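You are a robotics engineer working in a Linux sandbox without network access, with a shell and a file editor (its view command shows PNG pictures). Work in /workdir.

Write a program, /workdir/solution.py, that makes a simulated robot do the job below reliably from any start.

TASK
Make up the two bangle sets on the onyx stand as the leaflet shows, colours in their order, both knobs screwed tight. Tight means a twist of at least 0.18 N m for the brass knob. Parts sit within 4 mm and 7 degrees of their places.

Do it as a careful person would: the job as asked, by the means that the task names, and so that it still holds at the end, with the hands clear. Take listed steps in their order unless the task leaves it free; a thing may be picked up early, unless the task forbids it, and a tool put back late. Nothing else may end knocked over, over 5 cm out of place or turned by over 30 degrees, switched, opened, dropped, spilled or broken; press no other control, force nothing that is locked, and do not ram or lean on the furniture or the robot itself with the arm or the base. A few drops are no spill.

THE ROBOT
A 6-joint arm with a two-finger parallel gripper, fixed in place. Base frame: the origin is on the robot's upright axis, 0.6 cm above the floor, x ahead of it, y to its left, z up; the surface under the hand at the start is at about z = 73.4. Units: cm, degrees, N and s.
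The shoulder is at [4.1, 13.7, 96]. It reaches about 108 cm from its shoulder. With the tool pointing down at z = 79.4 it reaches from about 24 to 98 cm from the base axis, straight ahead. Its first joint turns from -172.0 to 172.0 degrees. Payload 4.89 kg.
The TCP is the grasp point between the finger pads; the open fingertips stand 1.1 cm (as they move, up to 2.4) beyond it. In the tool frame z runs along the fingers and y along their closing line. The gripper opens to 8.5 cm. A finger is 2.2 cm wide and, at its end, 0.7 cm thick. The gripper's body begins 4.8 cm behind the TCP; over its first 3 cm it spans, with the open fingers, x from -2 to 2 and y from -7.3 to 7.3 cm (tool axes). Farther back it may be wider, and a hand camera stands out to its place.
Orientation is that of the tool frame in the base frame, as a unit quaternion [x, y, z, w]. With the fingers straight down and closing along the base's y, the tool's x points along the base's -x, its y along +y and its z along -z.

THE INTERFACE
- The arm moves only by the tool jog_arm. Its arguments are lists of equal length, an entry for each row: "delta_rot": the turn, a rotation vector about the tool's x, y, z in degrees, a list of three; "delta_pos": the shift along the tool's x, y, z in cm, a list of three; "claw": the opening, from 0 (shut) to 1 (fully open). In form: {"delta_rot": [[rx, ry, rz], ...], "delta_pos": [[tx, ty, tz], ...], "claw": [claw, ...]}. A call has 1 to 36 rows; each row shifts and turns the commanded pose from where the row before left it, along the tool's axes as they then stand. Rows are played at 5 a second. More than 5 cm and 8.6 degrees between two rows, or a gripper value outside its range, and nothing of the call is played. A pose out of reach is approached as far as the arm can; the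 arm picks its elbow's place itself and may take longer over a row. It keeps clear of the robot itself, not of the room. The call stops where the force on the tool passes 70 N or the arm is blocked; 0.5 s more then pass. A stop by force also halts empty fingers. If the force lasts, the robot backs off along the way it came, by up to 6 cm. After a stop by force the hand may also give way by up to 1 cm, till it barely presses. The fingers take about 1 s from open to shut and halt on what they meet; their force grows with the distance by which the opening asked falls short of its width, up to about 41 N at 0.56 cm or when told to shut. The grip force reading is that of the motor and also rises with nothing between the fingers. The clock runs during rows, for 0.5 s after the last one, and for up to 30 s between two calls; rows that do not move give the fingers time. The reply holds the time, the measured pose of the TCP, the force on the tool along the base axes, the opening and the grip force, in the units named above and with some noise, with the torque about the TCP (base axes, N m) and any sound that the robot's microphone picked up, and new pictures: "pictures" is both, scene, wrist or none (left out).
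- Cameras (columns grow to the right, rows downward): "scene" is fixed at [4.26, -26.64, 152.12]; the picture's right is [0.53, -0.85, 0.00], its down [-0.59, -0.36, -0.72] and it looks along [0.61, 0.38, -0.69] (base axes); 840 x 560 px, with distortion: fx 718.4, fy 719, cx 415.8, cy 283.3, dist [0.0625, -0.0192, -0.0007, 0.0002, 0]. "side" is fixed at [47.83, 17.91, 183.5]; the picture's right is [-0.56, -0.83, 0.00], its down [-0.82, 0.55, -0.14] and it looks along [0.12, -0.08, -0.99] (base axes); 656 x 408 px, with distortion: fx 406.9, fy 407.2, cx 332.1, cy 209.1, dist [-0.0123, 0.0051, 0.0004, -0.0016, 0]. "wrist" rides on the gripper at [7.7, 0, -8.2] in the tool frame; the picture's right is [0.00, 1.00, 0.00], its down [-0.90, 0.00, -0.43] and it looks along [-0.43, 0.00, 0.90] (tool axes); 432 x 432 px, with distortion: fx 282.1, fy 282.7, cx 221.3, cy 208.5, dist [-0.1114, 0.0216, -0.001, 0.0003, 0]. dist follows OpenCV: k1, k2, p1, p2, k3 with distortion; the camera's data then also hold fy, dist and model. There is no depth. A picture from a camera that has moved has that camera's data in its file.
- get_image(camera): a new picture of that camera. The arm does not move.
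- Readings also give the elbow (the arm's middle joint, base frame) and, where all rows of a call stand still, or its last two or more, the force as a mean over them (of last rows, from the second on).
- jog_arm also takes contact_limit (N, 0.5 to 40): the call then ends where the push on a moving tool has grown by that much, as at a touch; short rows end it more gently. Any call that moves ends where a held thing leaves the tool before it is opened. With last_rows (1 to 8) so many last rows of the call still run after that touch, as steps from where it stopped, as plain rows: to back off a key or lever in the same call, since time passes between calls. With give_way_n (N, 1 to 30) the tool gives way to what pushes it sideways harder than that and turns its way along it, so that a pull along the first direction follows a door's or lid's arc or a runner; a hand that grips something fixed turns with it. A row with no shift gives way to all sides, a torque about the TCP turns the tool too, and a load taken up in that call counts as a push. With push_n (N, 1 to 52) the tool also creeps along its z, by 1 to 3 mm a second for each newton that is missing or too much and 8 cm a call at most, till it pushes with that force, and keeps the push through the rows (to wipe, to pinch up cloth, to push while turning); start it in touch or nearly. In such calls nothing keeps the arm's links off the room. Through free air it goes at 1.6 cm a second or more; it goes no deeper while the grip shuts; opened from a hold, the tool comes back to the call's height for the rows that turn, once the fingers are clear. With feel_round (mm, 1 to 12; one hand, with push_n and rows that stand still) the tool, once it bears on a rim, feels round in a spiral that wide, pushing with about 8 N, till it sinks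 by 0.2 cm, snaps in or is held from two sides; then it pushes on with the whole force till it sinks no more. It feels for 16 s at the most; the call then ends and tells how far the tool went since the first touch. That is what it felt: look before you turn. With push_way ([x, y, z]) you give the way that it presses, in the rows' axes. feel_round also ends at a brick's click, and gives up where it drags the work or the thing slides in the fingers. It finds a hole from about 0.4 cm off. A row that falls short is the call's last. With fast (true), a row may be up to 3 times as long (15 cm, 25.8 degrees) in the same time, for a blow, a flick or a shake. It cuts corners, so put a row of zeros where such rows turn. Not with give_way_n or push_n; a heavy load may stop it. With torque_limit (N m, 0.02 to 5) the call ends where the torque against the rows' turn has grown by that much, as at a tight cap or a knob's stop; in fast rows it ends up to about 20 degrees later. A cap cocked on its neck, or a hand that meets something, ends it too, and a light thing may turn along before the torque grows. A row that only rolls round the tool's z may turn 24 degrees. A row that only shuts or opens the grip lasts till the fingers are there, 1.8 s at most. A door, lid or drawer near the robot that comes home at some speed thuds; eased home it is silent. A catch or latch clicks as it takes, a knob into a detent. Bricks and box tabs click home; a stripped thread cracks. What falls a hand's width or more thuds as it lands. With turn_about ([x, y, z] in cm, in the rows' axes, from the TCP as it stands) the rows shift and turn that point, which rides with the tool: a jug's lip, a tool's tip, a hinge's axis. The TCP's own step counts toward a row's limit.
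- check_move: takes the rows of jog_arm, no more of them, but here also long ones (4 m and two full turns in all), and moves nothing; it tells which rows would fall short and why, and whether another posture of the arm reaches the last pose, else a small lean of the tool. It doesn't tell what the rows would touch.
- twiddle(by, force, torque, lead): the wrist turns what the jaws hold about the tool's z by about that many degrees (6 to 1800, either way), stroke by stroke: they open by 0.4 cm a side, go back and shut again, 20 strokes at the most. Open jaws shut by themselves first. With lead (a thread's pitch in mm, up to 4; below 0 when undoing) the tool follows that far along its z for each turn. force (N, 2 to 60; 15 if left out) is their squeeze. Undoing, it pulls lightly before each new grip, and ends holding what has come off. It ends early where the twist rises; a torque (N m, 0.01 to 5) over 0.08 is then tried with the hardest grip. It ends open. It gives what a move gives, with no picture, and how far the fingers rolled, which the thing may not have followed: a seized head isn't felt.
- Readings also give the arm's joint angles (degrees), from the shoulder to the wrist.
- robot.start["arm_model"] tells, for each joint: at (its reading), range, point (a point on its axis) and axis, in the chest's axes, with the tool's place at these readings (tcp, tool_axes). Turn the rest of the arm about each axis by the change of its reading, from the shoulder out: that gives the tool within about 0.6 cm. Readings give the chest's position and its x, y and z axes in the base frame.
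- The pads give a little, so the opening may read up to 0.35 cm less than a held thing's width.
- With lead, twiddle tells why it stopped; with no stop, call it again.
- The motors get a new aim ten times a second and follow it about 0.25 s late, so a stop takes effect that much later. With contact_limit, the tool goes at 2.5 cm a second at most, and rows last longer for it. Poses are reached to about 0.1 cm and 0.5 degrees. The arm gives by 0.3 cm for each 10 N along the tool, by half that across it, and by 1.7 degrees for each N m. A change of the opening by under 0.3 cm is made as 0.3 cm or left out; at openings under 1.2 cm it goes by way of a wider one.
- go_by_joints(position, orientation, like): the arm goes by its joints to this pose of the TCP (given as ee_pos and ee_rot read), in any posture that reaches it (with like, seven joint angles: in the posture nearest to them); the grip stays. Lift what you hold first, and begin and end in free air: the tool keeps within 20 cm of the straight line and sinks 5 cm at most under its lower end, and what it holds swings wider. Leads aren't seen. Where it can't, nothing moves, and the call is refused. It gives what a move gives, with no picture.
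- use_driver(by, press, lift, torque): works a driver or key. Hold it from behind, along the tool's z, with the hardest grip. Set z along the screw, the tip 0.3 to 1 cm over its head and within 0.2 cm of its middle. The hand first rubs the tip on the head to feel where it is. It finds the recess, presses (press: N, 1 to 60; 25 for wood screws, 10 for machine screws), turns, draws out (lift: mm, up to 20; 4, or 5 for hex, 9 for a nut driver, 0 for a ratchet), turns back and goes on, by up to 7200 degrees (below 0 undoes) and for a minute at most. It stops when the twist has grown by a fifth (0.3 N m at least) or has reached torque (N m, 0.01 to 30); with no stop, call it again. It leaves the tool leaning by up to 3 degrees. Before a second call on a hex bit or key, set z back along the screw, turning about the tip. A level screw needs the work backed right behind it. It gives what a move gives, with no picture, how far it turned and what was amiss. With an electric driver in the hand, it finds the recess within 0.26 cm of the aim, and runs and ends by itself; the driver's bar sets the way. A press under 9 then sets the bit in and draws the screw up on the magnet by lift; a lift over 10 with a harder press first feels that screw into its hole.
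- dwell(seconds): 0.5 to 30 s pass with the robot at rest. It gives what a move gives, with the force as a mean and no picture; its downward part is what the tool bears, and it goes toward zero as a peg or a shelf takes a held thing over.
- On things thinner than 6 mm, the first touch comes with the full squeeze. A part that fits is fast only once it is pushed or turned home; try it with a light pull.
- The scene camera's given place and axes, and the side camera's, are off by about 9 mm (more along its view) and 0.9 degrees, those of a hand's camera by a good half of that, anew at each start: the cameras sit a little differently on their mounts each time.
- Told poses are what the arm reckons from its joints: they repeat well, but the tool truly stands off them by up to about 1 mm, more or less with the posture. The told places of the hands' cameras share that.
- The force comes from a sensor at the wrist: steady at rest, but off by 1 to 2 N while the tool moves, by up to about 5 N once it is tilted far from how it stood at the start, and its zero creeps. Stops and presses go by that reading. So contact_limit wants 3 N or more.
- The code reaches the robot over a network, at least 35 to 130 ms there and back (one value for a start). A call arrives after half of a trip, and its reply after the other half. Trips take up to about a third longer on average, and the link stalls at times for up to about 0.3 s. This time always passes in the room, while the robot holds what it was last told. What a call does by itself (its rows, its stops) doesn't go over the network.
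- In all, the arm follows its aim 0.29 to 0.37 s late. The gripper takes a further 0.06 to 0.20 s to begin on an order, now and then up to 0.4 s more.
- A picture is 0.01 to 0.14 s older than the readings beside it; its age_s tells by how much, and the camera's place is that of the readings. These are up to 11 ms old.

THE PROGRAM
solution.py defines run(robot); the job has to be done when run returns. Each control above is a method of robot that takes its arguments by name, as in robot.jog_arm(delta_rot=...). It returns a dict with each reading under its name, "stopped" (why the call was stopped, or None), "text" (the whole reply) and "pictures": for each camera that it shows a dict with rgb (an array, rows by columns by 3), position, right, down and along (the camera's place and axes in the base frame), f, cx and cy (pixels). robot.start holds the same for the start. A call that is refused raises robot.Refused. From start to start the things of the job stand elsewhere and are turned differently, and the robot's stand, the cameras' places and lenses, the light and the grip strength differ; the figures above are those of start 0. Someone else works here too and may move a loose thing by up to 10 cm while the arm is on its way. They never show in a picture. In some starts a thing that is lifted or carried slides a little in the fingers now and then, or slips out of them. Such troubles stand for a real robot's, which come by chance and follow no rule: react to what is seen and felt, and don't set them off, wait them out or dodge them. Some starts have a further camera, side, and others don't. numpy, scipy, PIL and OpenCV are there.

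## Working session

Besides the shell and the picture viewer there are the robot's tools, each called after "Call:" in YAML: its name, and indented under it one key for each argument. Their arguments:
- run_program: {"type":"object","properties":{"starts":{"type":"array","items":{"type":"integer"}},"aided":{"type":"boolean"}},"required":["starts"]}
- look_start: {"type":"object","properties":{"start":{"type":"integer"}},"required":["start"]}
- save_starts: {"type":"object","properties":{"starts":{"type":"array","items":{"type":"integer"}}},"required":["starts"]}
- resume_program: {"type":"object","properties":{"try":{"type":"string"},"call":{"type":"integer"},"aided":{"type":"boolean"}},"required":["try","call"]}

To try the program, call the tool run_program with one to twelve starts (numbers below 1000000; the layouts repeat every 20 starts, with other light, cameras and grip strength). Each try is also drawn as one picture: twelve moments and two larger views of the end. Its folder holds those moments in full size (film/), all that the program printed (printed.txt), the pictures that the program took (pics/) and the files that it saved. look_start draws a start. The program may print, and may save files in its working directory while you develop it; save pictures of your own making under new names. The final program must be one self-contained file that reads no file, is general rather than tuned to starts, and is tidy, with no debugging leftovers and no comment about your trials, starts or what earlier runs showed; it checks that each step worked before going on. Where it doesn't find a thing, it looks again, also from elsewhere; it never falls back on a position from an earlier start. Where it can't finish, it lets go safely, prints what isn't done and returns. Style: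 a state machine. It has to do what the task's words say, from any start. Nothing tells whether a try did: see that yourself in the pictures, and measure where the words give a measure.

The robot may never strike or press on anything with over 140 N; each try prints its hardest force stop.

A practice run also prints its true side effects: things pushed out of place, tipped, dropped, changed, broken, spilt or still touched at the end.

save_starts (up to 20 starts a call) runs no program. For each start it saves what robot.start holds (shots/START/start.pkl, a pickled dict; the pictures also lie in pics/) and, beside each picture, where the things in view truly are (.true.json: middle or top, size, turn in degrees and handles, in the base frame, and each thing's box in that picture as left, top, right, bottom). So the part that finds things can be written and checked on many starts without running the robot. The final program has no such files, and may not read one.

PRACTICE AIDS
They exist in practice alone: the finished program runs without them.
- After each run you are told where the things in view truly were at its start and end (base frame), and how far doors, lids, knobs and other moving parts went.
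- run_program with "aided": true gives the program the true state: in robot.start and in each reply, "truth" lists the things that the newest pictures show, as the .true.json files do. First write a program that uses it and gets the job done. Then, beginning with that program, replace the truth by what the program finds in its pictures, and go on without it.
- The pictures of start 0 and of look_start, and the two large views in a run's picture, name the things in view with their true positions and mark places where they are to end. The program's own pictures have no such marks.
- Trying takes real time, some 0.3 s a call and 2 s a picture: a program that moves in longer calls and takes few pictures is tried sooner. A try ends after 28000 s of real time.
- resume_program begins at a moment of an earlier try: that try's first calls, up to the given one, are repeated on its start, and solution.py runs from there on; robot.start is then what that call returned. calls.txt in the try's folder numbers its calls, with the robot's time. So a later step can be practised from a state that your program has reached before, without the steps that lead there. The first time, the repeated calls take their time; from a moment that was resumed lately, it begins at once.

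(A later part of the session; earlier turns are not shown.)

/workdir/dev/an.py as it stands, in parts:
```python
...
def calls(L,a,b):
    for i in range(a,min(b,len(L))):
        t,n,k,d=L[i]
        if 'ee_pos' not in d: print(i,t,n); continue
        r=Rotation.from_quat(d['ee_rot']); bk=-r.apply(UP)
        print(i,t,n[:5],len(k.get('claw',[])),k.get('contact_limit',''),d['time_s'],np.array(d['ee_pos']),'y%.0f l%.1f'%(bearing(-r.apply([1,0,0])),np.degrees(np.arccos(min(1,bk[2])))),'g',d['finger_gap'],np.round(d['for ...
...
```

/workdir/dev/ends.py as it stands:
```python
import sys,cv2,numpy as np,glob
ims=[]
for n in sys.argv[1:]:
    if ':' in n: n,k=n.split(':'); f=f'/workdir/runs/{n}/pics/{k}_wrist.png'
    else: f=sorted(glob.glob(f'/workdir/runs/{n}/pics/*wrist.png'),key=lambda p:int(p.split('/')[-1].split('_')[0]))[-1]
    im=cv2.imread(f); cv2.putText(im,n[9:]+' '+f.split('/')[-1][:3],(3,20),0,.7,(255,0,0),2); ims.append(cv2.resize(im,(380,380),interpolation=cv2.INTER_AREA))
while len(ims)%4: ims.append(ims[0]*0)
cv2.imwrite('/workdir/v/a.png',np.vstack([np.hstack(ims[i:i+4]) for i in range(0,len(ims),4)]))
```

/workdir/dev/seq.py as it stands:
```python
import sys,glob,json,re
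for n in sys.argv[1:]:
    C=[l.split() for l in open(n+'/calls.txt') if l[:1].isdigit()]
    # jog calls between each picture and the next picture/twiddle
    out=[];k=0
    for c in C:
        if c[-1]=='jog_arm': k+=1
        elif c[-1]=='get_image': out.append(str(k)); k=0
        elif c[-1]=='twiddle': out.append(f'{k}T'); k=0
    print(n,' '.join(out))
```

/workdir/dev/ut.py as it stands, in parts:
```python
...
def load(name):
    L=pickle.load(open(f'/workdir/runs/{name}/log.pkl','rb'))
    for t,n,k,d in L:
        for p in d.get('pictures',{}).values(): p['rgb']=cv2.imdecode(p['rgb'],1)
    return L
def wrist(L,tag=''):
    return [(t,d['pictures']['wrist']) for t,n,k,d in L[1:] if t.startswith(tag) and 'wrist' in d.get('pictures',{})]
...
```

View /workdir/v/a.png

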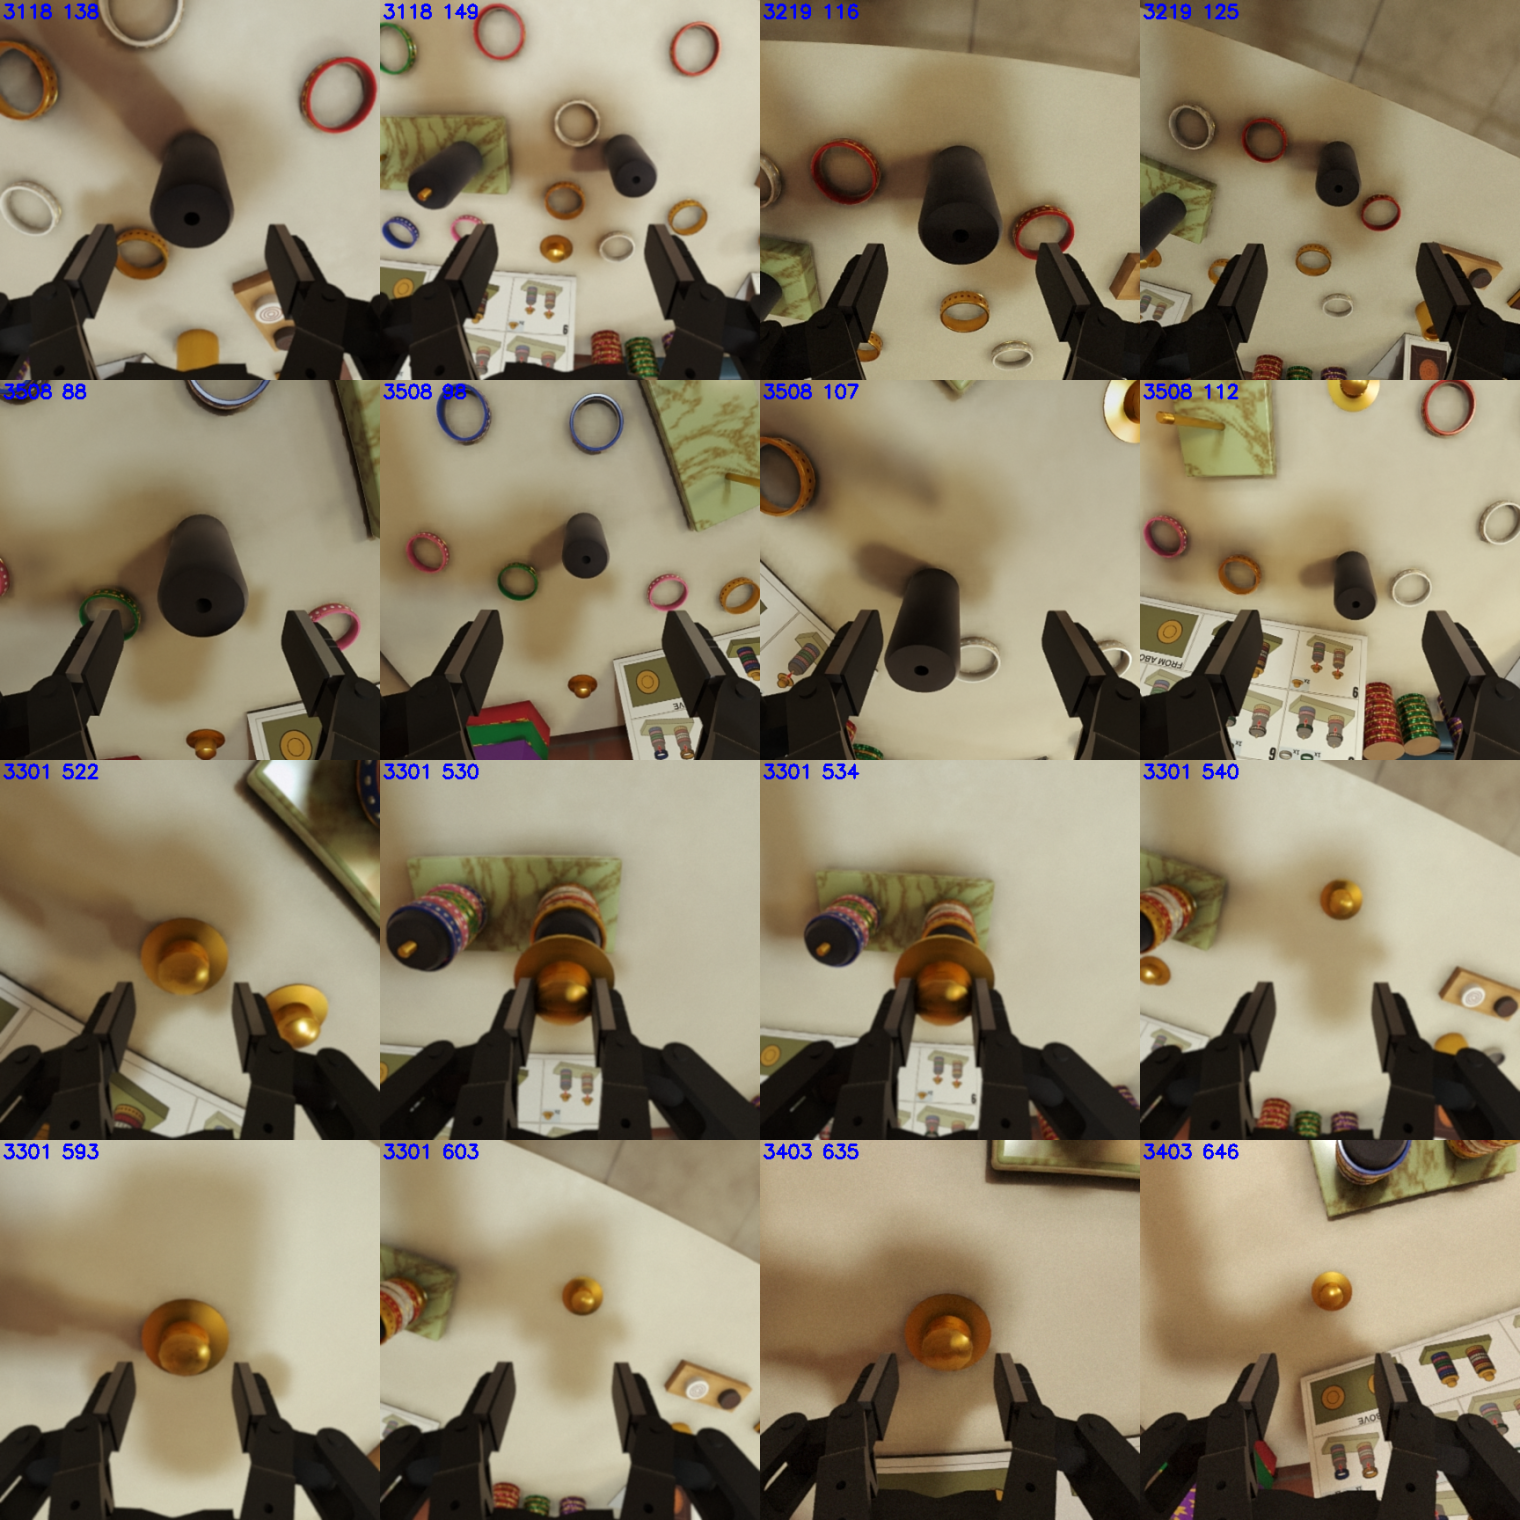

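```bash
cd /workdir/runs; python ../dev/seq.py 016_* 022_* 026_* 027_* | awk '{s=$1; for(i=2;i<=NF;i++) if($i ~ /T/ && $i!="1T") s=s" "$i; print s}'; python - <<'E'
for n in ('027_start3403','027_start3219'):
    C=[l.split() for l in open(n+'/calls.txt') if l[:1].isdigit()]
    i=[k for k,c in enumerate(C) if c[-1]=='twiddle'][0]
    j=max(k for k in range(i) if C[k][-1]=='get_image')
    print(n,C[j][0],[(c[0],round(float(c[1])-float(p[1]),1)) for p,c in zip(C[j:i],C[j+1:i+1])])
E
python ../dev/ends.py 027_* 027_start3403:582 027_start3219:504
```

```text
016_start101 3T 5T 3T
016_start202 3T 12T
016_start303 14T 4T
016_start408 5T 5T
016_start500 5T 3T
016_start607 3T 2T
022_start1004 7T 7T
022_start1105 9T 8T
022_start1206 7T 8T
022_start1309 9T 10T
022_start1410 8T 8T
022_start1511 8T 8T
026_start2004 8T 8T
026_start2112 10T 8T
026_start2213 7T 8T
026_start2314 7T 8T
026_start2415 9T 8T
026_start2516 8T 10T
027_start3017 7T 10T
027_start3118 12T 11T
027_start3219 19T 7T
027_start3301 9T 8T
027_start3403 25T 8T
027_start3508 7T 8T
027_start3403 529 [('530', 1.0), ('531', 3.1), ('532', 1.1), ('533', 0.9), ('534', 0.9), ('535', 0.9), ('536', 2.2), ('537', 2.3), ('538', 0.9), ('539', 0.9), ('540', 1.7), ('541', 0.9), ('542', 1.7), ('543', 0.9), ('544', 0.9), ('545', 0.9), ('546', 1.7), ('547', 0.9), ('548', 0.9), ('549', 0.9), ('550', 1.0), ('551', 1.8), ('552', 5.4), ('553', 2.2), ('554', 1.3), ('555', 3.1), ('556', 41.8)]
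027_start3219 455 [('456', 3.2), ('457', 1.1), ('458', 1.0), ('459', 1.9), ('460', 0.9), ('461', 2.2), ('462', 1.0), ('463', 1.0), ('464', 1.0), ('465', 1.5), ('466', 1.0), ('467', 0.9), ('468', 1.8), ('469', 0.9), ('470', 0.9), ('471', 1.9), ('472', 5.3), ('473', 2.2), ('474', 1.4), ('475', 3.1), ('476', 42.1)]
```

View /workdir/v/a.png

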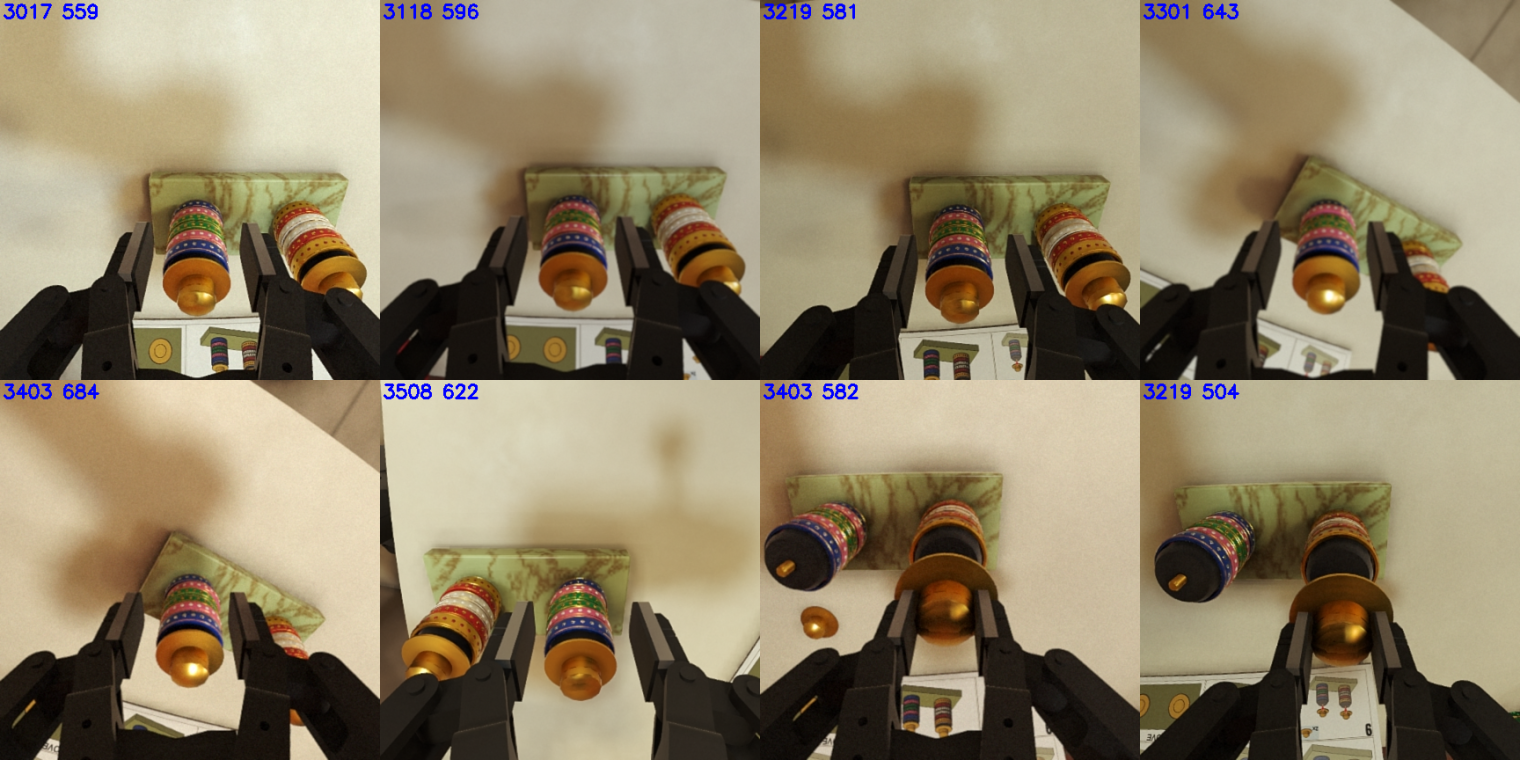

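Call:
run_program:
  starts: [4000,4102,4205,4306,4407,4509,4610,4711]

```text
start 4000: the program ran to its end; ended at 1149 s after 508 calls; force stops 0; side effects: none; picture: runs/028_start4000/film.png
truly, at the start (base frame, cm): onyx bangle stand middle [69.7, 6.7, 79.9], turned -100.0 degrees; velvet roll middle [87.4, 25.8, 78.1], turned -174.0 degrees; gold stone bangle middle [76.0, 26.1, 74.3], turned -94.0 degrees; red stone bangle middle [59.1, 28.8, 74.2], turned 146.0 degrees; white stone bangle middle [68.4, 28.8, 74.1], turned 5.0 degrees; white stone bangle middle [54.4, 6.3, 74.1], turned -113.0 degrees; red stone bangle middle [63.5, 47.1, 74.2], turned 155.0 degrees; gold stone bangle middle [74.7, 43.1, 74.3], turned 26.0 degrees; velvet roll middle [85.1, 0.9, 78.1], turned 98.0 degrees; blue stone bangle middle [74.0, -24.7, 74.3], turned 93.0 degrees; pink stone bangle middle [64.7, -20.1, 74.2], turned -112.0 degrees; green stone bangle middle [83.4, -11.7, 74.1], turned 138.0 degrees; green stone bangle middle [73.9, -12.0, 74.1], turned -91.0 degrees; pink stone bangle middle [83.1, -25.2, 74.2], turned -26.0 degrees; blue stone bangle middle [54.6, -15.2, 74.3], turned 77.0 degrees; brass knob middle [83.6, 14.7, 74.9], turned 46.0 degrees
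truly, at the end (base frame, cm): onyx bangle stand middle [69.7, 6.7, 79.9], turned -100.0 degrees; velvet roll middle [68.7, 1.0, 80.5], turned -163.0 degrees; gold stone bangle middle [70.8, 12.4, 76.7], turned -111.0 degrees; red stone bangle middle [70.7, 12.4, 78.2], turned 93.0 degrees; white stone bangle middle [70.7, 12.3, 79.4], turned -18.0 degrees; white stone bangle middle [70.7, 12.4, 80.6], turned 6.0 degrees; red stone bangle middle [70.7, 12.4, 81.9], turned 100.0 degrees; gold stone bangle middle [70.7, 12.4, 83.3], turned -96.0 degrees; velvet roll middle [70.7, 12.4, 80.5], turned 97.0 degrees; blue stone bangle middle [68.7, 1.0, 76.7], turned 116.0 degrees; pink stone bangle middle [68.8, 0.9, 78.2], turned -89.0 degrees; green stone bangle middle [68.8, 1.0, 79.4], turned 144.0 degrees; green stone bangle middle [68.8, 0.9, 80.6], turned -80.0 degrees; pink stone bangle middle [68.7, 1.0, 81.9], turned -9.0 degrees; blue stone bangle middle [68.8, 0.9, 83.3], turned 40.0 degrees; brass knob middle [70.6, 12.4, 86.4], turned 144.0 degrees
Both sets are made up, and both knobs are tight

start 4102: the program ran to its end; ended at 1181 s after 518 calls; force stops 0; side effects: none; picture: runs/028_start4102/film.png
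truly, at the start (base frame, cm): onyx bangle stand middle [38.1, -62.5, 80.7], turned -155.0 degrees; velvet roll middle [61.2, -62.2, 78.9], turned -15.0 degrees; gold stone bangle middle [68.1, -48.9, 75.1], turned -65.0 degrees; red stone bangle middle [49.5, -45.7, 74.9], turned -68.0 degrees; white stone bangle middle [64.7, -35.3, 74.9], turned -104.0 degrees; white stone bangle middle [37.4, -43.4, 74.9], turned 25.0 degrees; red stone bangle middle [45.4, -35.5, 74.9], turned 11.0 degrees; gold stone bangle middle [58.1, -52.6, 75.1], turned 65.0 degrees; velvet roll middle [26.9, -85.6, 78.9], turned -155.0 degrees; blue stone bangle middle [17.7, -51.3, 75.1], turned -37.0 degrees; pink stone bangle middle [45.6, -74.4, 74.9], turned 126.0 degrees; green stone bangle middle [29.9, -52.4, 74.9], turned 80.0 degrees; green stone bangle middle [4.6, -75.5, 74.9], turned -130.0 degrees; pink stone bangle middle [6.6, -85.2, 74.9], turned -71.0 degrees; blue stone bangle middle [17.3, -70.7, 75.1], turned -152.0 degrees; brass knob middle [36.8, -77.8, 75.6], turned 148.0 degrees
truly, at the end (base frame, cm): onyx bangle stand middle [38.1, -62.5, 80.7], turned -155.0 degrees; velvet roll middle [32.8, -64.9, 81.3], turned -8.0 degrees; gold stone bangle middle [43.4, -60.1, 84.0], turned -83.0 degrees; red stone bangle middle [43.3, -60.2, 78.9], turned -74.0 degrees; white stone bangle middle [43.4, -60.2, 81.3], turned -143.0 degrees; white stone bangle middle [43.5, -60.0, 80.2], turned 28.0 degrees; red stone bangle middle [43.4, -60.1, 82.6], turned 2.0 degrees; gold stone bangle middle [43.3, -60.1, 77.5], turned 58.0 degrees; velvet roll middle [43.3, -60.1, 81.3], turned -105.0 degrees; blue stone bangle middle [32.9, -65.0, 84.0], turned 124.0 degrees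; pink stone bangle middle [32.7, -64.8, 78.9], turned 114.0 degrees; green stone bangle middle [32.9, -65.1, 81.3], turned 123.0 degrees; green stone bangle middle [32.8, -65.0, 80.1], turned -93.0 degrees; pink stone bangle middle [32.8, -65.0, 82.6], turned -39.0 degrees; blue stone bangle middle [32.8, -65.0, 77.5], turned -125.0 degrees; brass knob middle [43.4, -60.1, 87.2], turned -159.0 degrees
FIT: stopped in row 5: the held thing left the tool; the commanded pose is now the measured one
Both sets are made up, and both knobs are tight

start 4205: the program ran to its end; ended at 1180 s after 507 calls; force stops 0; side effects: none; picture: runs/028_start4205/film.png
truly, at the start (base frame, cm): onyx bangle stand middle [36.5, -53.8, 80.8], turned 33.0 degrees; velvet roll middle [62.1, -57.2, 79.0], turned 64.0 degrees; gold stone bangle middle [57.8, -35.9, 75.2], turned 38.0 degrees; red stone bangle middle [35.1, -39.7, 75.0], turned 10.0 degrees; white stone bangle middle [69.8, -31.6, 75.0], turned -24.0 degrees; white stone bangle middle [45.6, -35.6, 75.0], turned 29.0 degrees; red stone bangle middle [53.8, -26.4, 75.0], turned 30.0 degrees; gold stone bangle middle [55.8, -48.9, 75.2], turned 100.0 degrees; velvet roll middle [11.6, -70.8, 79.0], turned -68.0 degrees; blue stone bangle middle [18.4, -86.4, 75.2], turned 153.0 degrees; pink stone bangle middle [38.1, -71.6, 75.0], turned 146.0 degrees; green stone bangle middle [16.3, -57.7, 75.0], turned -21.0 degrees; green stone bangle middle [2.9, -63.8, 75.0], turned 110.0 degrees; pink stone bangle middle [52.2, -64.6, 75.0], turned -16.0 degrees; blue stone bangle middle [19.7, -68.0, 75.2], turned -164.0 degrees; brass knob middle [76.4, -40.3, 75.7], turned 42.0 degrees
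truly, at the end (base frame, cm): onyx bangle stand middle [36.5, -53.8, 80.8], turned 33.0 degrees; velvet roll middle [31.6, -57.0, 81.4], turned 77.0 degrees; gold stone bangle middle [41.4, -50.6, 84.1], turned 28.0 degrees; red stone bangle middle [41.3, -50.6, 79.0], turned 38.0 degrees; white stone bangle middle [41.3, -50.6, 81.4], turned -58.0 degrees; white stone bangle middle [41.4, -50.7, 80.2], turned 103.0 degrees; red stone bangle middle [41.3, -50.6, 82.7], turned -150.0 degrees; gold stone bangle middle [41.3, -50.5, 77.6], turned 95.0 degrees; velvet roll middle [41.3, -50.5, 81.4], turned -29.0 degrees; blue stone bangle middle [31.6, -56.9, 84.1], turned -173.0 degrees; pink stone bangle middle [31.6, -56.8, 82.7], turned -165.0 degrees; green stone bangle middle [31.6, -57.1, 80.2], turned 29.0 degrees; green stone bangle middle [31.6, -57.0, 81.4], turned -97.0 degrees; pink stone bangle middle [31.8, -56.9, 79.0], turned -26.0 degrees; blue stone bangle middle [31.6, -57.0, 77.5], turned -158.0 degrees; brass knob middle [31.6, -56.9, 87.3], turned 75.0 degrees
Both sets are made up, and both knobs are tight

start 4306: the program ran to its end; ended at 1128 s after 505 calls; force stops 0; side effects: none; picture: runs/028_start4306/film.png
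truly, at the start (base frame, cm): onyx bangle stand middle [57.0, -47.5, 79.7], turned -59.0 degrees; velvet roll middle [76.8, -42.5, 77.9], turned 107.0 degrees; gold stone bangle middle [71.1, -3.6, 74.1], turned -145.0 degrees; red stone bangle middle [77.8, -9.2, 74.0], turned -145.0 degrees; white stone bangle middle [72.0, -28.7, 73.9], turned -101.0 degrees; white stone bangle middle [85.3, -35.8, 73.9], turned -121.0 degrees; red stone bangle middle [86.1, -21.4, 74.0], turned -148.0 degrees; gold stone bangle middle [62.7, -18.8, 74.1], turned -129.0 degrees; velvet roll middle [39.9, -53.4, 77.9], turned -131.0 degrees; blue stone bangle middle [18.8, -59.3, 74.1], turned 29.0 degrees; pink stone bangle middle [44.1, -72.6, 74.0], turned 82.0 degrees; green stone bangle middle [51.8, -20.9, 73.9], turned 9.0 degrees; green stone bangle middle [31.6, -68.5, 73.9], turned -174.0 degrees; pink stone bangle middle [40.4, -35.6, 74.0], turned -41.0 degrees; blue stone bangle middle [32.7, -42.5, 74.1], turned -155.0 degrees; brass knob middle [62.0, -33.1, 74.6], turned 51.0 degrees
truly, at the end (base frame, cm): onyx bangle stand middle [57.0, -47.5, 79.7], turned -59.0 degrees; velvet roll middle [60.0, -52.5, 80.3], turned -167.0 degrees; gold stone bangle middle [54.1, -42.5, 83.1], turned 109.0 degrees; red stone bangle middle [54.2, -42.6, 81.7], turned -142.0 degrees; white stone bangle middle [54.2, -42.5, 80.4], turned -37.0 degrees; white stone bangle middle [54.1, -42.6, 79.2], turned -56.0 degrees; red stone bangle middle [54.2, -42.3, 78.0], turned -108.0 degrees; gold stone bangle middle [54.1, -42.6, 76.5], turned -71.0 degrees; velvet roll middle [54.1, -42.5, 80.3], turned -31.0 degrees; blue stone bangle middle [60.0, -52.5, 83.1], turned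 120.0 degrees; pink stone bangle middle [60.0, -52.4, 78.0], turned -174.0 degrees; green stone bangle middle [60.1, -52.6, 80.4], turned 64.0 degrees; green stone bangle middle [60.0, -52.4, 79.2], turned -33.0 degrees; pink stone bangle middle [60.0, -52.5, 81.7], turned -159.0 degrees; blue stone bangle middle [60.0, -52.5, 76.5], turned 100.0 degrees; brass knob middle [54.1, -42.5, 86.2], turned 96.0 degrees
Both sets are made up, and both knobs are tight

start 4407: the program ran to its end; ended at 1167 s after 494 calls; force stops 0; side effects: none; picture: runs/028_start4407/film.png
truly, at the start (base frame, cm): onyx bangle stand middle [50.5, -49.8, 80.3], turned -83.0 degrees; velvet roll middle [72.4, -15.9, 78.5], turned 151.0 degrees; gold stone bangle middle [60.1, -9.7, 74.7], turned -77.0 degrees; red stone bangle middle [46.2, -25.0, 74.6], turned 16.0 degrees; white stone bangle middle [80.3, -36.0, 74.5], turned 171.0 degrees; white stone bangle middle [36.5, -33.9, 74.5], turned 23.0 degrees; red stone bangle middle [51.3, -18.1, 74.6], turned 135.0 degrees; gold stone bangle middle [59.7, -27.2, 74.7], turned 57.0 degrees; velvet roll middle [31.0, -78.2, 78.5], turned -178.0 degrees; blue stone bangle middle [11.6, -62.1, 74.7], turned 143.0 degrees; pink stone bangle middle [38.2, -63.9, 74.6], turned 173.0 degrees; green stone bangle middle [17.5, -51.7, 74.5], turned -82.0 degrees; green stone bangle middle [31.8, -42.2, 74.5], turned -138.0 degrees; pink stone bangle middle [26.6, -66.2, 74.6], turned 40.0 degrees; blue stone bangle middle [28.3, -55.4, 74.7], turned 37.0 degrees; brass knob middle [70.3, -39.4, 75.2], turned 159.0 degrees
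truly, at the end (base frame, cm): onyx bangle stand middle [50.5, -49.8, 80.3], turned -83.0 degrees; velvet roll middle [51.3, -55.6, 80.9], turned 109.0 degrees; gold stone bangle middle [49.9, -44.1, 83.7], turned 165.0 degrees; red stone bangle middle [49.8, -44.2, 78.5], turned 85.0 degrees; white stone bangle middle [49.9, -44.1, 81.0], turned -147.0 degrees; white stone bangle middle [49.8, -44.3, 79.8], turned -130.0 degrees; red stone bangle middle [49.9, -44.1, 82.2], turned 136.0 degrees; gold stone bangle middle [49.8, -44.1, 77.1], turned 107.0 degrees; velvet roll middle [49.8, -44.1, 80.9], turned -73.0 degrees; blue stone bangle middle [51.4, -55.6, 83.7], turned -127.0 degrees; pink stone bangle middle [51.3, -55.6, 82.2], turned -106.0 degrees; green stone bangle middle [51.4, -55.6, 79.8], turned -43.0 degrees; green stone bangle middle [51.3, -55.6, 81.0], turned 63.0 degrees; pink stone bangle middle [51.4, -55.7, 78.5], turned 136.0 degrees; blue stone bangle middle [51.2, -55.6, 77.1], turned 125.0 degrees; brass knob middle [51.3, -55.6, 86.8], turned -146.0 degrees
Both sets are made up, and both knobs are tight

start 4509: the program ran to its end; ended at 1162 s after 503 calls; force stops 0; side effects: none; picture: runs/028_start4509/film.png
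truly, at the start (base frame, cm): onyx bangle stand middle [69.3, 14.0, 80.7], turned -89.0 degrees; velvet roll middle [73.8, 37.2, 78.9], turned 40.0 degrees; gold stone bangle middle [58.8, 29.5, 75.1], turned 94.0 degrees; red stone bangle middle [65.3, 46.7, 75.0], turned -173.0 degrees; white stone bangle middle [58.7, 40.9, 74.9], turned -169.0 degrees; white stone bangle middle [59.1, -0.8, 74.9], turned 109.0 degrees; red stone bangle middle [45.4, 45.7, 75.0], turned 127.0 degrees; gold stone bangle middle [80.8, 18.8, 75.1], turned -86.0 degrees; velvet roll middle [79.1, -22.3, 78.9], turned 135.0 degrees; blue stone bangle middle [58.9, -21.2, 75.1], turned -173.0 degrees; pink stone bangle middle [87.3, -13.8, 75.0], turned 12.0 degrees; green stone bangle middle [67.0, -8.9, 74.9], turned 162.0 degrees; green stone bangle middle [77.3, -2.3, 74.9], turned 22.0 degrees; pink stone bangle middle [68.5, -26.9, 75.0], turned -168.0 degrees; blue stone bangle middle [54.5, 17.0, 75.1], turned -167.0 degrees; brass knob middle [73.6, 54.6, 75.6], turned 32.0 degrees
truly, at the end (base frame, cm): onyx bangle stand middle [69.3, 14.1, 80.7], turned -89.0 degrees; velvet roll middle [69.2, 19.9, 81.3], turned 24.0 degrees; gold stone bangle middle [69.2, 19.8, 84.1], turned 79.0 degrees; red stone bangle middle [69.2, 19.8, 79.0], turned 146.0 degrees; white stone bangle middle [69.3, 19.8, 81.4], turned 166.0 degrees; white stone bangle middle [69.2, 19.8, 80.2], turned -158.0 degrees; red stone bangle middle [69.2, 19.8, 82.7], turned -58.0 degrees; gold stone bangle middle [69.2, 19.8, 77.5], turned -121.0 degrees; velvet roll middle [69.4, 8.2, 81.3], turned -106.0 degrees; blue stone bangle middle [69.5, 8.3, 84.1], turned 163.0 degrees; pink stone bangle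 middle [69.4, 8.3, 79.0], turned 29.0 degrees; green stone bangle middle [69.4, 8.2, 81.4], turned -177.0 degrees; green stone bangle middle [69.5, 8.3, 80.2], turned 35.0 degrees; pink stone bangle middle [69.4, 8.3, 82.7], turned -132.0 degrees; blue stone bangle middle [69.4, 8.2, 77.5], turned -97.0 degrees; brass knob middle [69.4, 8.3, 87.2], turned 23.0 degrees
Both sets are made up, and both knobs are tight

start 4610: the program ran to its end; ended at 1168 s after 516 calls; force stops 0; side effects: none; picture: runs/028_start4610/film.png
truly, at the start (base frame, cm): onyx bangle stand middle [74.4, 6.9, 80.3], turned -172.0 degrees; velvet roll middle [54.4, 48.8, 78.5], turned -129.0 degrees; gold stone bangle middle [52.8, 38.9, 74.7], turned 52.0 degrees; red stone bangle middle [52.0, 27.2, 74.5], turned 46.0 degrees; white stone bangle middle [70.9, 44.7, 74.5], turned 164.0 degrees; white stone bangle middle [54.3, 3.3, 74.5], turned -36.0 degrees; red stone bangle middle [65.0, 24.4, 74.5], turned 125.0 degrees; gold stone bangle middle [78.9, 21.6, 74.7], turned -90.0 degrees; velvet roll middle [63.6, -22.1, 78.5], turned 47.0 degrees; blue stone bangle middle [54.2, -28.4, 74.7], turned -93.0 degrees; pink stone bangle middle [100.4, -16.6, 74.5], turned -171.0 degrees; green stone bangle middle [54.2, 17.7, 74.5], turned -46.0 degrees; green stone bangle middle [82.4, -24.6, 74.5], turned -70.0 degrees; pink stone bangle middle [69.3, -10.1, 74.5], turned 156.0 degrees; blue stone bangle middle [57.5, -7.9, 74.7], turned -159.0 degrees; brass knob middle [78.1, 31.0, 75.2], turned 143.0 degrees
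truly, at the end (base frame, cm): onyx bangle stand middle [74.4, 6.9, 80.3], turned -172.0 degrees; velvet roll middle [68.6, 6.2, 80.9], turned 116.0 degrees; gold stone bangle middle [80.2, 7.9, 83.7], turned -72.0 degrees; red stone bangle middle [80.2, 7.9, 82.2], turned -97.0 degrees; white stone bangle middle [80.1, 8.0, 81.0], turned 53.0 degrees; white stone bangle middle [80.2, 7.7, 79.8], turned 28.0 degrees; red stone bangle middle [80.1, 7.9, 78.5], turned 33.0 degrees; gold stone bangle middle [80.2, 7.8, 77.1], turned 169.0 degrees; velvet roll middle [80.1, 7.8, 80.9], turned -16.0 degrees; blue stone bangle middle [68.7, 6.2, 83.7], turned -70.0 degrees; pink stone bangle middle [68.7, 6.2, 82.2], turned 97.0 degrees; green stone bangle middle [68.6, 6.1, 81.0], turned 2.0 degrees; green stone bangle middle [68.6, 6.3, 79.8], turned -125.0 degrees; pink stone bangle middle [68.6, 6.3, 78.5], turned 97.0 degrees; blue stone bangle middle [68.7, 6.1, 77.1], turned -98.0 degrees; brass knob middle [80.1, 7.8, 86.8], turned -153.0 degrees
Both sets are made up, and both knobs are tight

start 4711: the program ran to its end; ended at 1138 s after 503 calls; force stops 0; side effects: none; picture: runs/028_start4711/film.png
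truly, at the start (base frame, cm): onyx bangle stand middle [55.2, -40.5, 80.1], turned -125.0 degrees; velvet roll middle [73.4, -41.6, 78.3], turned -98.0 degrees; gold stone bangle middle [69.6, -11.7, 74.5], turned 138.0 degrees; red stone bangle middle [54.1, -22.9, 74.3], turned 152.0 degrees; white stone bangle middle [60.6, -10.1, 74.3], turned -31.0 degrees; white stone bangle middle [89.7, -30.9, 74.3], turned -83.0 degrees; red stone bangle middle [42.0, -32.0, 74.3], turned 98.0 degrees; gold stone bangle middle [67.5, -21.9, 74.5], turned 71.0 degrees; velvet roll middle [49.7, -68.4, 78.3], turned 165.0 degrees; blue stone bangle middle [27.9, -50.7, 74.5], turned 47.0 degrees; pink stone bangle middle [30.4, -65.2, 74.3], turned -110.0 degrees; green stone bangle middle [38.4, -44.6, 74.3], turned 48.0 degrees; green stone bangle middle [23.1, -58.8, 74.3], turned -136.0 degrees; pink stone bangle middle [64.3, -51.3, 74.3], turned -141.0 degrees; blue stone bangle middle [54.4, -61.3, 74.5], turned -61.0 degrees; brass knob middle [79.4, -20.3, 75.0], turned 36.0 degrees
truly, at the end (base frame, cm): onyx bangle stand middle [55.1, -40.5, 80.1], turned -125.0 degrees; velvet roll middle [58.5, -35.7, 80.7], turned -92.0 degrees; gold stone bangle middle [58.5, -35.8, 83.5], turned 125.0 degrees; red stone bangle middle [58.5, -35.6, 78.3], turned -129.0 degrees; white stone bangle middle [58.5, -35.8, 80.8], turned -58.0 degrees; white stone bangle middle [58.5, -35.8, 79.6], turned -88.0 degrees; red stone bangle middle [58.6, -35.8, 82.0], turned -88.0 degrees; gold stone bangle middle [58.6, -35.8, 76.9], turned 68.0 degrees; velvet roll middle [51.8, -45.3, 80.7], turned 167.0 degrees; blue stone bangle middle [51.8, -45.3, 83.5], turned 33.0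 degrees; pink stone bangle middle [51.8, -45.2, 82.0], turned -80.0 degrees; green stone bangle middle [51.8, -45.2, 79.6], turned 7.0 degrees; green stone bangle middle [51.9, -45.4, 80.8], turned -130.0 degrees; pink stone bangle middle [51.8, -45.3, 78.3], turned -81.0 degrees; blue stone bangle middle [51.8, -45.3, 76.9], turned -35.0 degrees; brass knob middle [51.8, -45.2, 86.6], turned 78.0 degrees
Both sets are made up, and both knobs are tight
```

```bash
cd /workdir/runs; python ../dev/seq.py 028_start4102; python - <<'E'
import glob,json
fs=sorted(glob.glob('028_start4102/pics/*wrist.json'))
print(' '.join('%s:%.0f'%(f.split('/')[-1][:3],json.load(open(f))['position'][2]) for f in fs[20:34]+fs[-14:]))
E
python ../dev/ends.py 028_*; cd ..; md5sum solution.py runs/026_start2004/solution.py runs/028_start4711/solution.py; grep -n "#" solution.py | grep -v -- "-----"; grep -nc "truth\|pickle\|open(\|imwrite" solution.py
```

```text
028_start4102 0 0 0 1 1 1 1 1 1 1 1 1 1 6 1 1 1 1 1 1 1 1 2 6 8 1 2 4 8 1 2 5 7 1 2 5 7 1 2 5 10 1 2 6 10 1 2 7 8 1 2 4 8 1 3 4 10 2 2 5 7 1 2 4 9 1 3 5 9 1 2 5 7 1 2 5 8 1 3 6 1 2 4 8T 1T 1T 1T 2 5 2 5 7T 1T 1T 1T 2
081:100 087:95 097:107 109:100 112:100 119:95 126:106 138:100 141:100 147:87 155:101 165:100 168:100 174:87 451:87 458:100 469:100 472:100 478:88 488:106 491:100 496:88 502:102 526:100 534:100 539:88 546:102 568:100
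ff032bd722efbd001f38876bd0e2da40  solution.py
ff032bd722efbd001f38876bd0e2da40  runs/026_start2004/solution.py
ff032bd722efbd001f38876bd0e2da40  runs/028_start4711/solution.py
210:        # The rows are relative, so the reckoned aim is drawn toward the measured pose.
522:# Each part is a set of tubes round its axis: inner radius, outer radius, lower end, upper end.
608:            # Its top hardly stands out from the table, but does from its own walls.
685:# Colours against the table, as log red over green and log green over blue.
689:# The share of a part's outline that has to lie on edges.
878:    # Slanting fingers reach past the axis, and keep their lower corner at the usual height.
1019:CLEAR_HEIGHT = 16.0  # over the table, for the lowest point of the hand and of what it holds
1021:TOUCH = 4.0  # N
1022:KNOB_SEATED = 1.2  # how far a tight knob reaches down over its post
1024:FIRST_TURN = 180.0  # starts a knob on its thread
1025:TIGHTENING_TORQUE = 0.3  # N m
1026:MOST_SETBACKS = 14  # in one step
1028:# Views of the slab for calibration: turn of the wrist, shift ahead, shift to the left, height.
1031:# Rounds of looking for parts: distance from the stand, height, first turn of the wrist.
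1033:# Sideways offsets at which a part is tried on its post.
1224:        # Pictures cannot tell the camera's height on its mount from the height of the slab.
1367:        # The post's tip keeps the palm from taking the lowest bangles all the way: they slide the rest.
0
```

View /workdir/v/a.png

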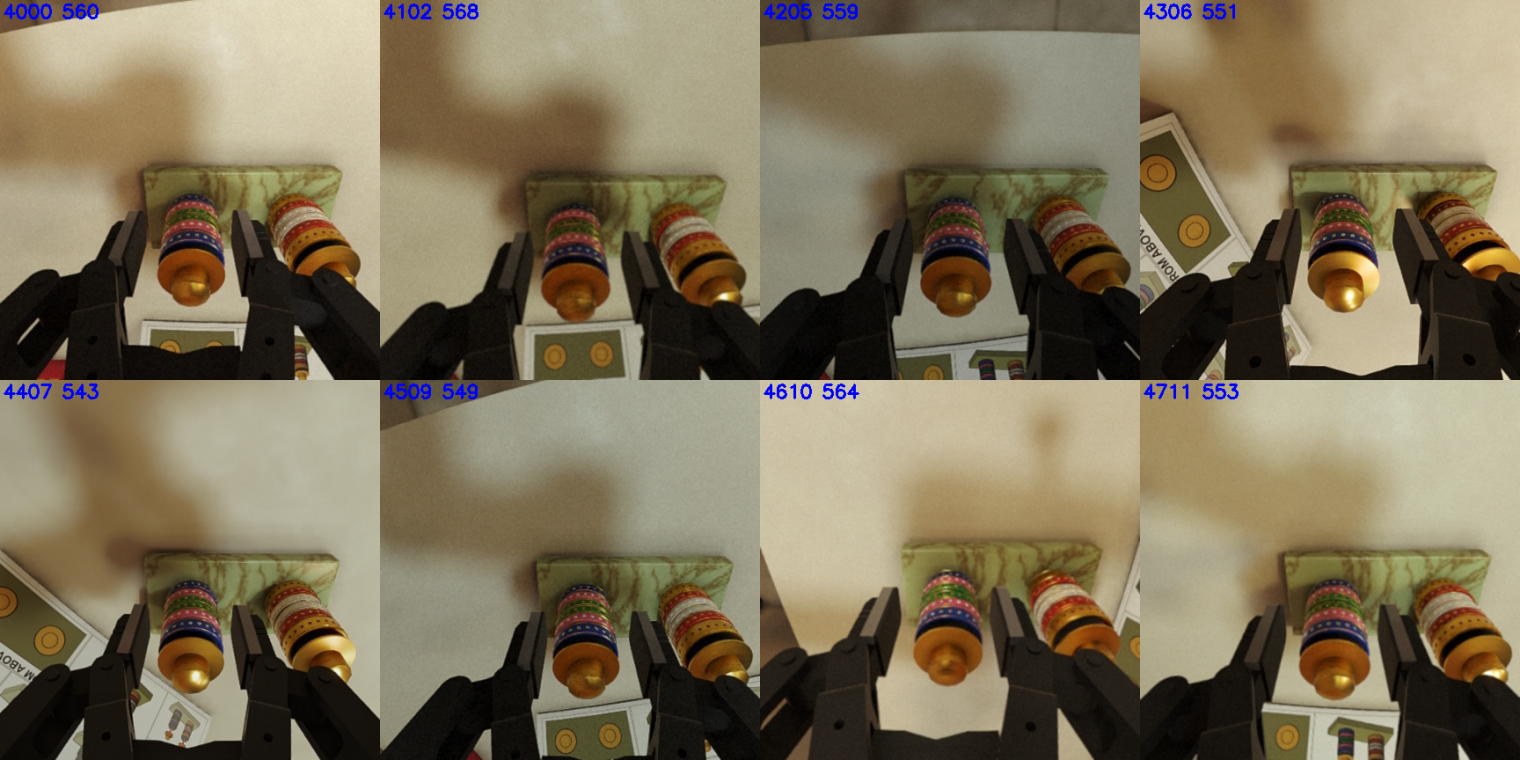

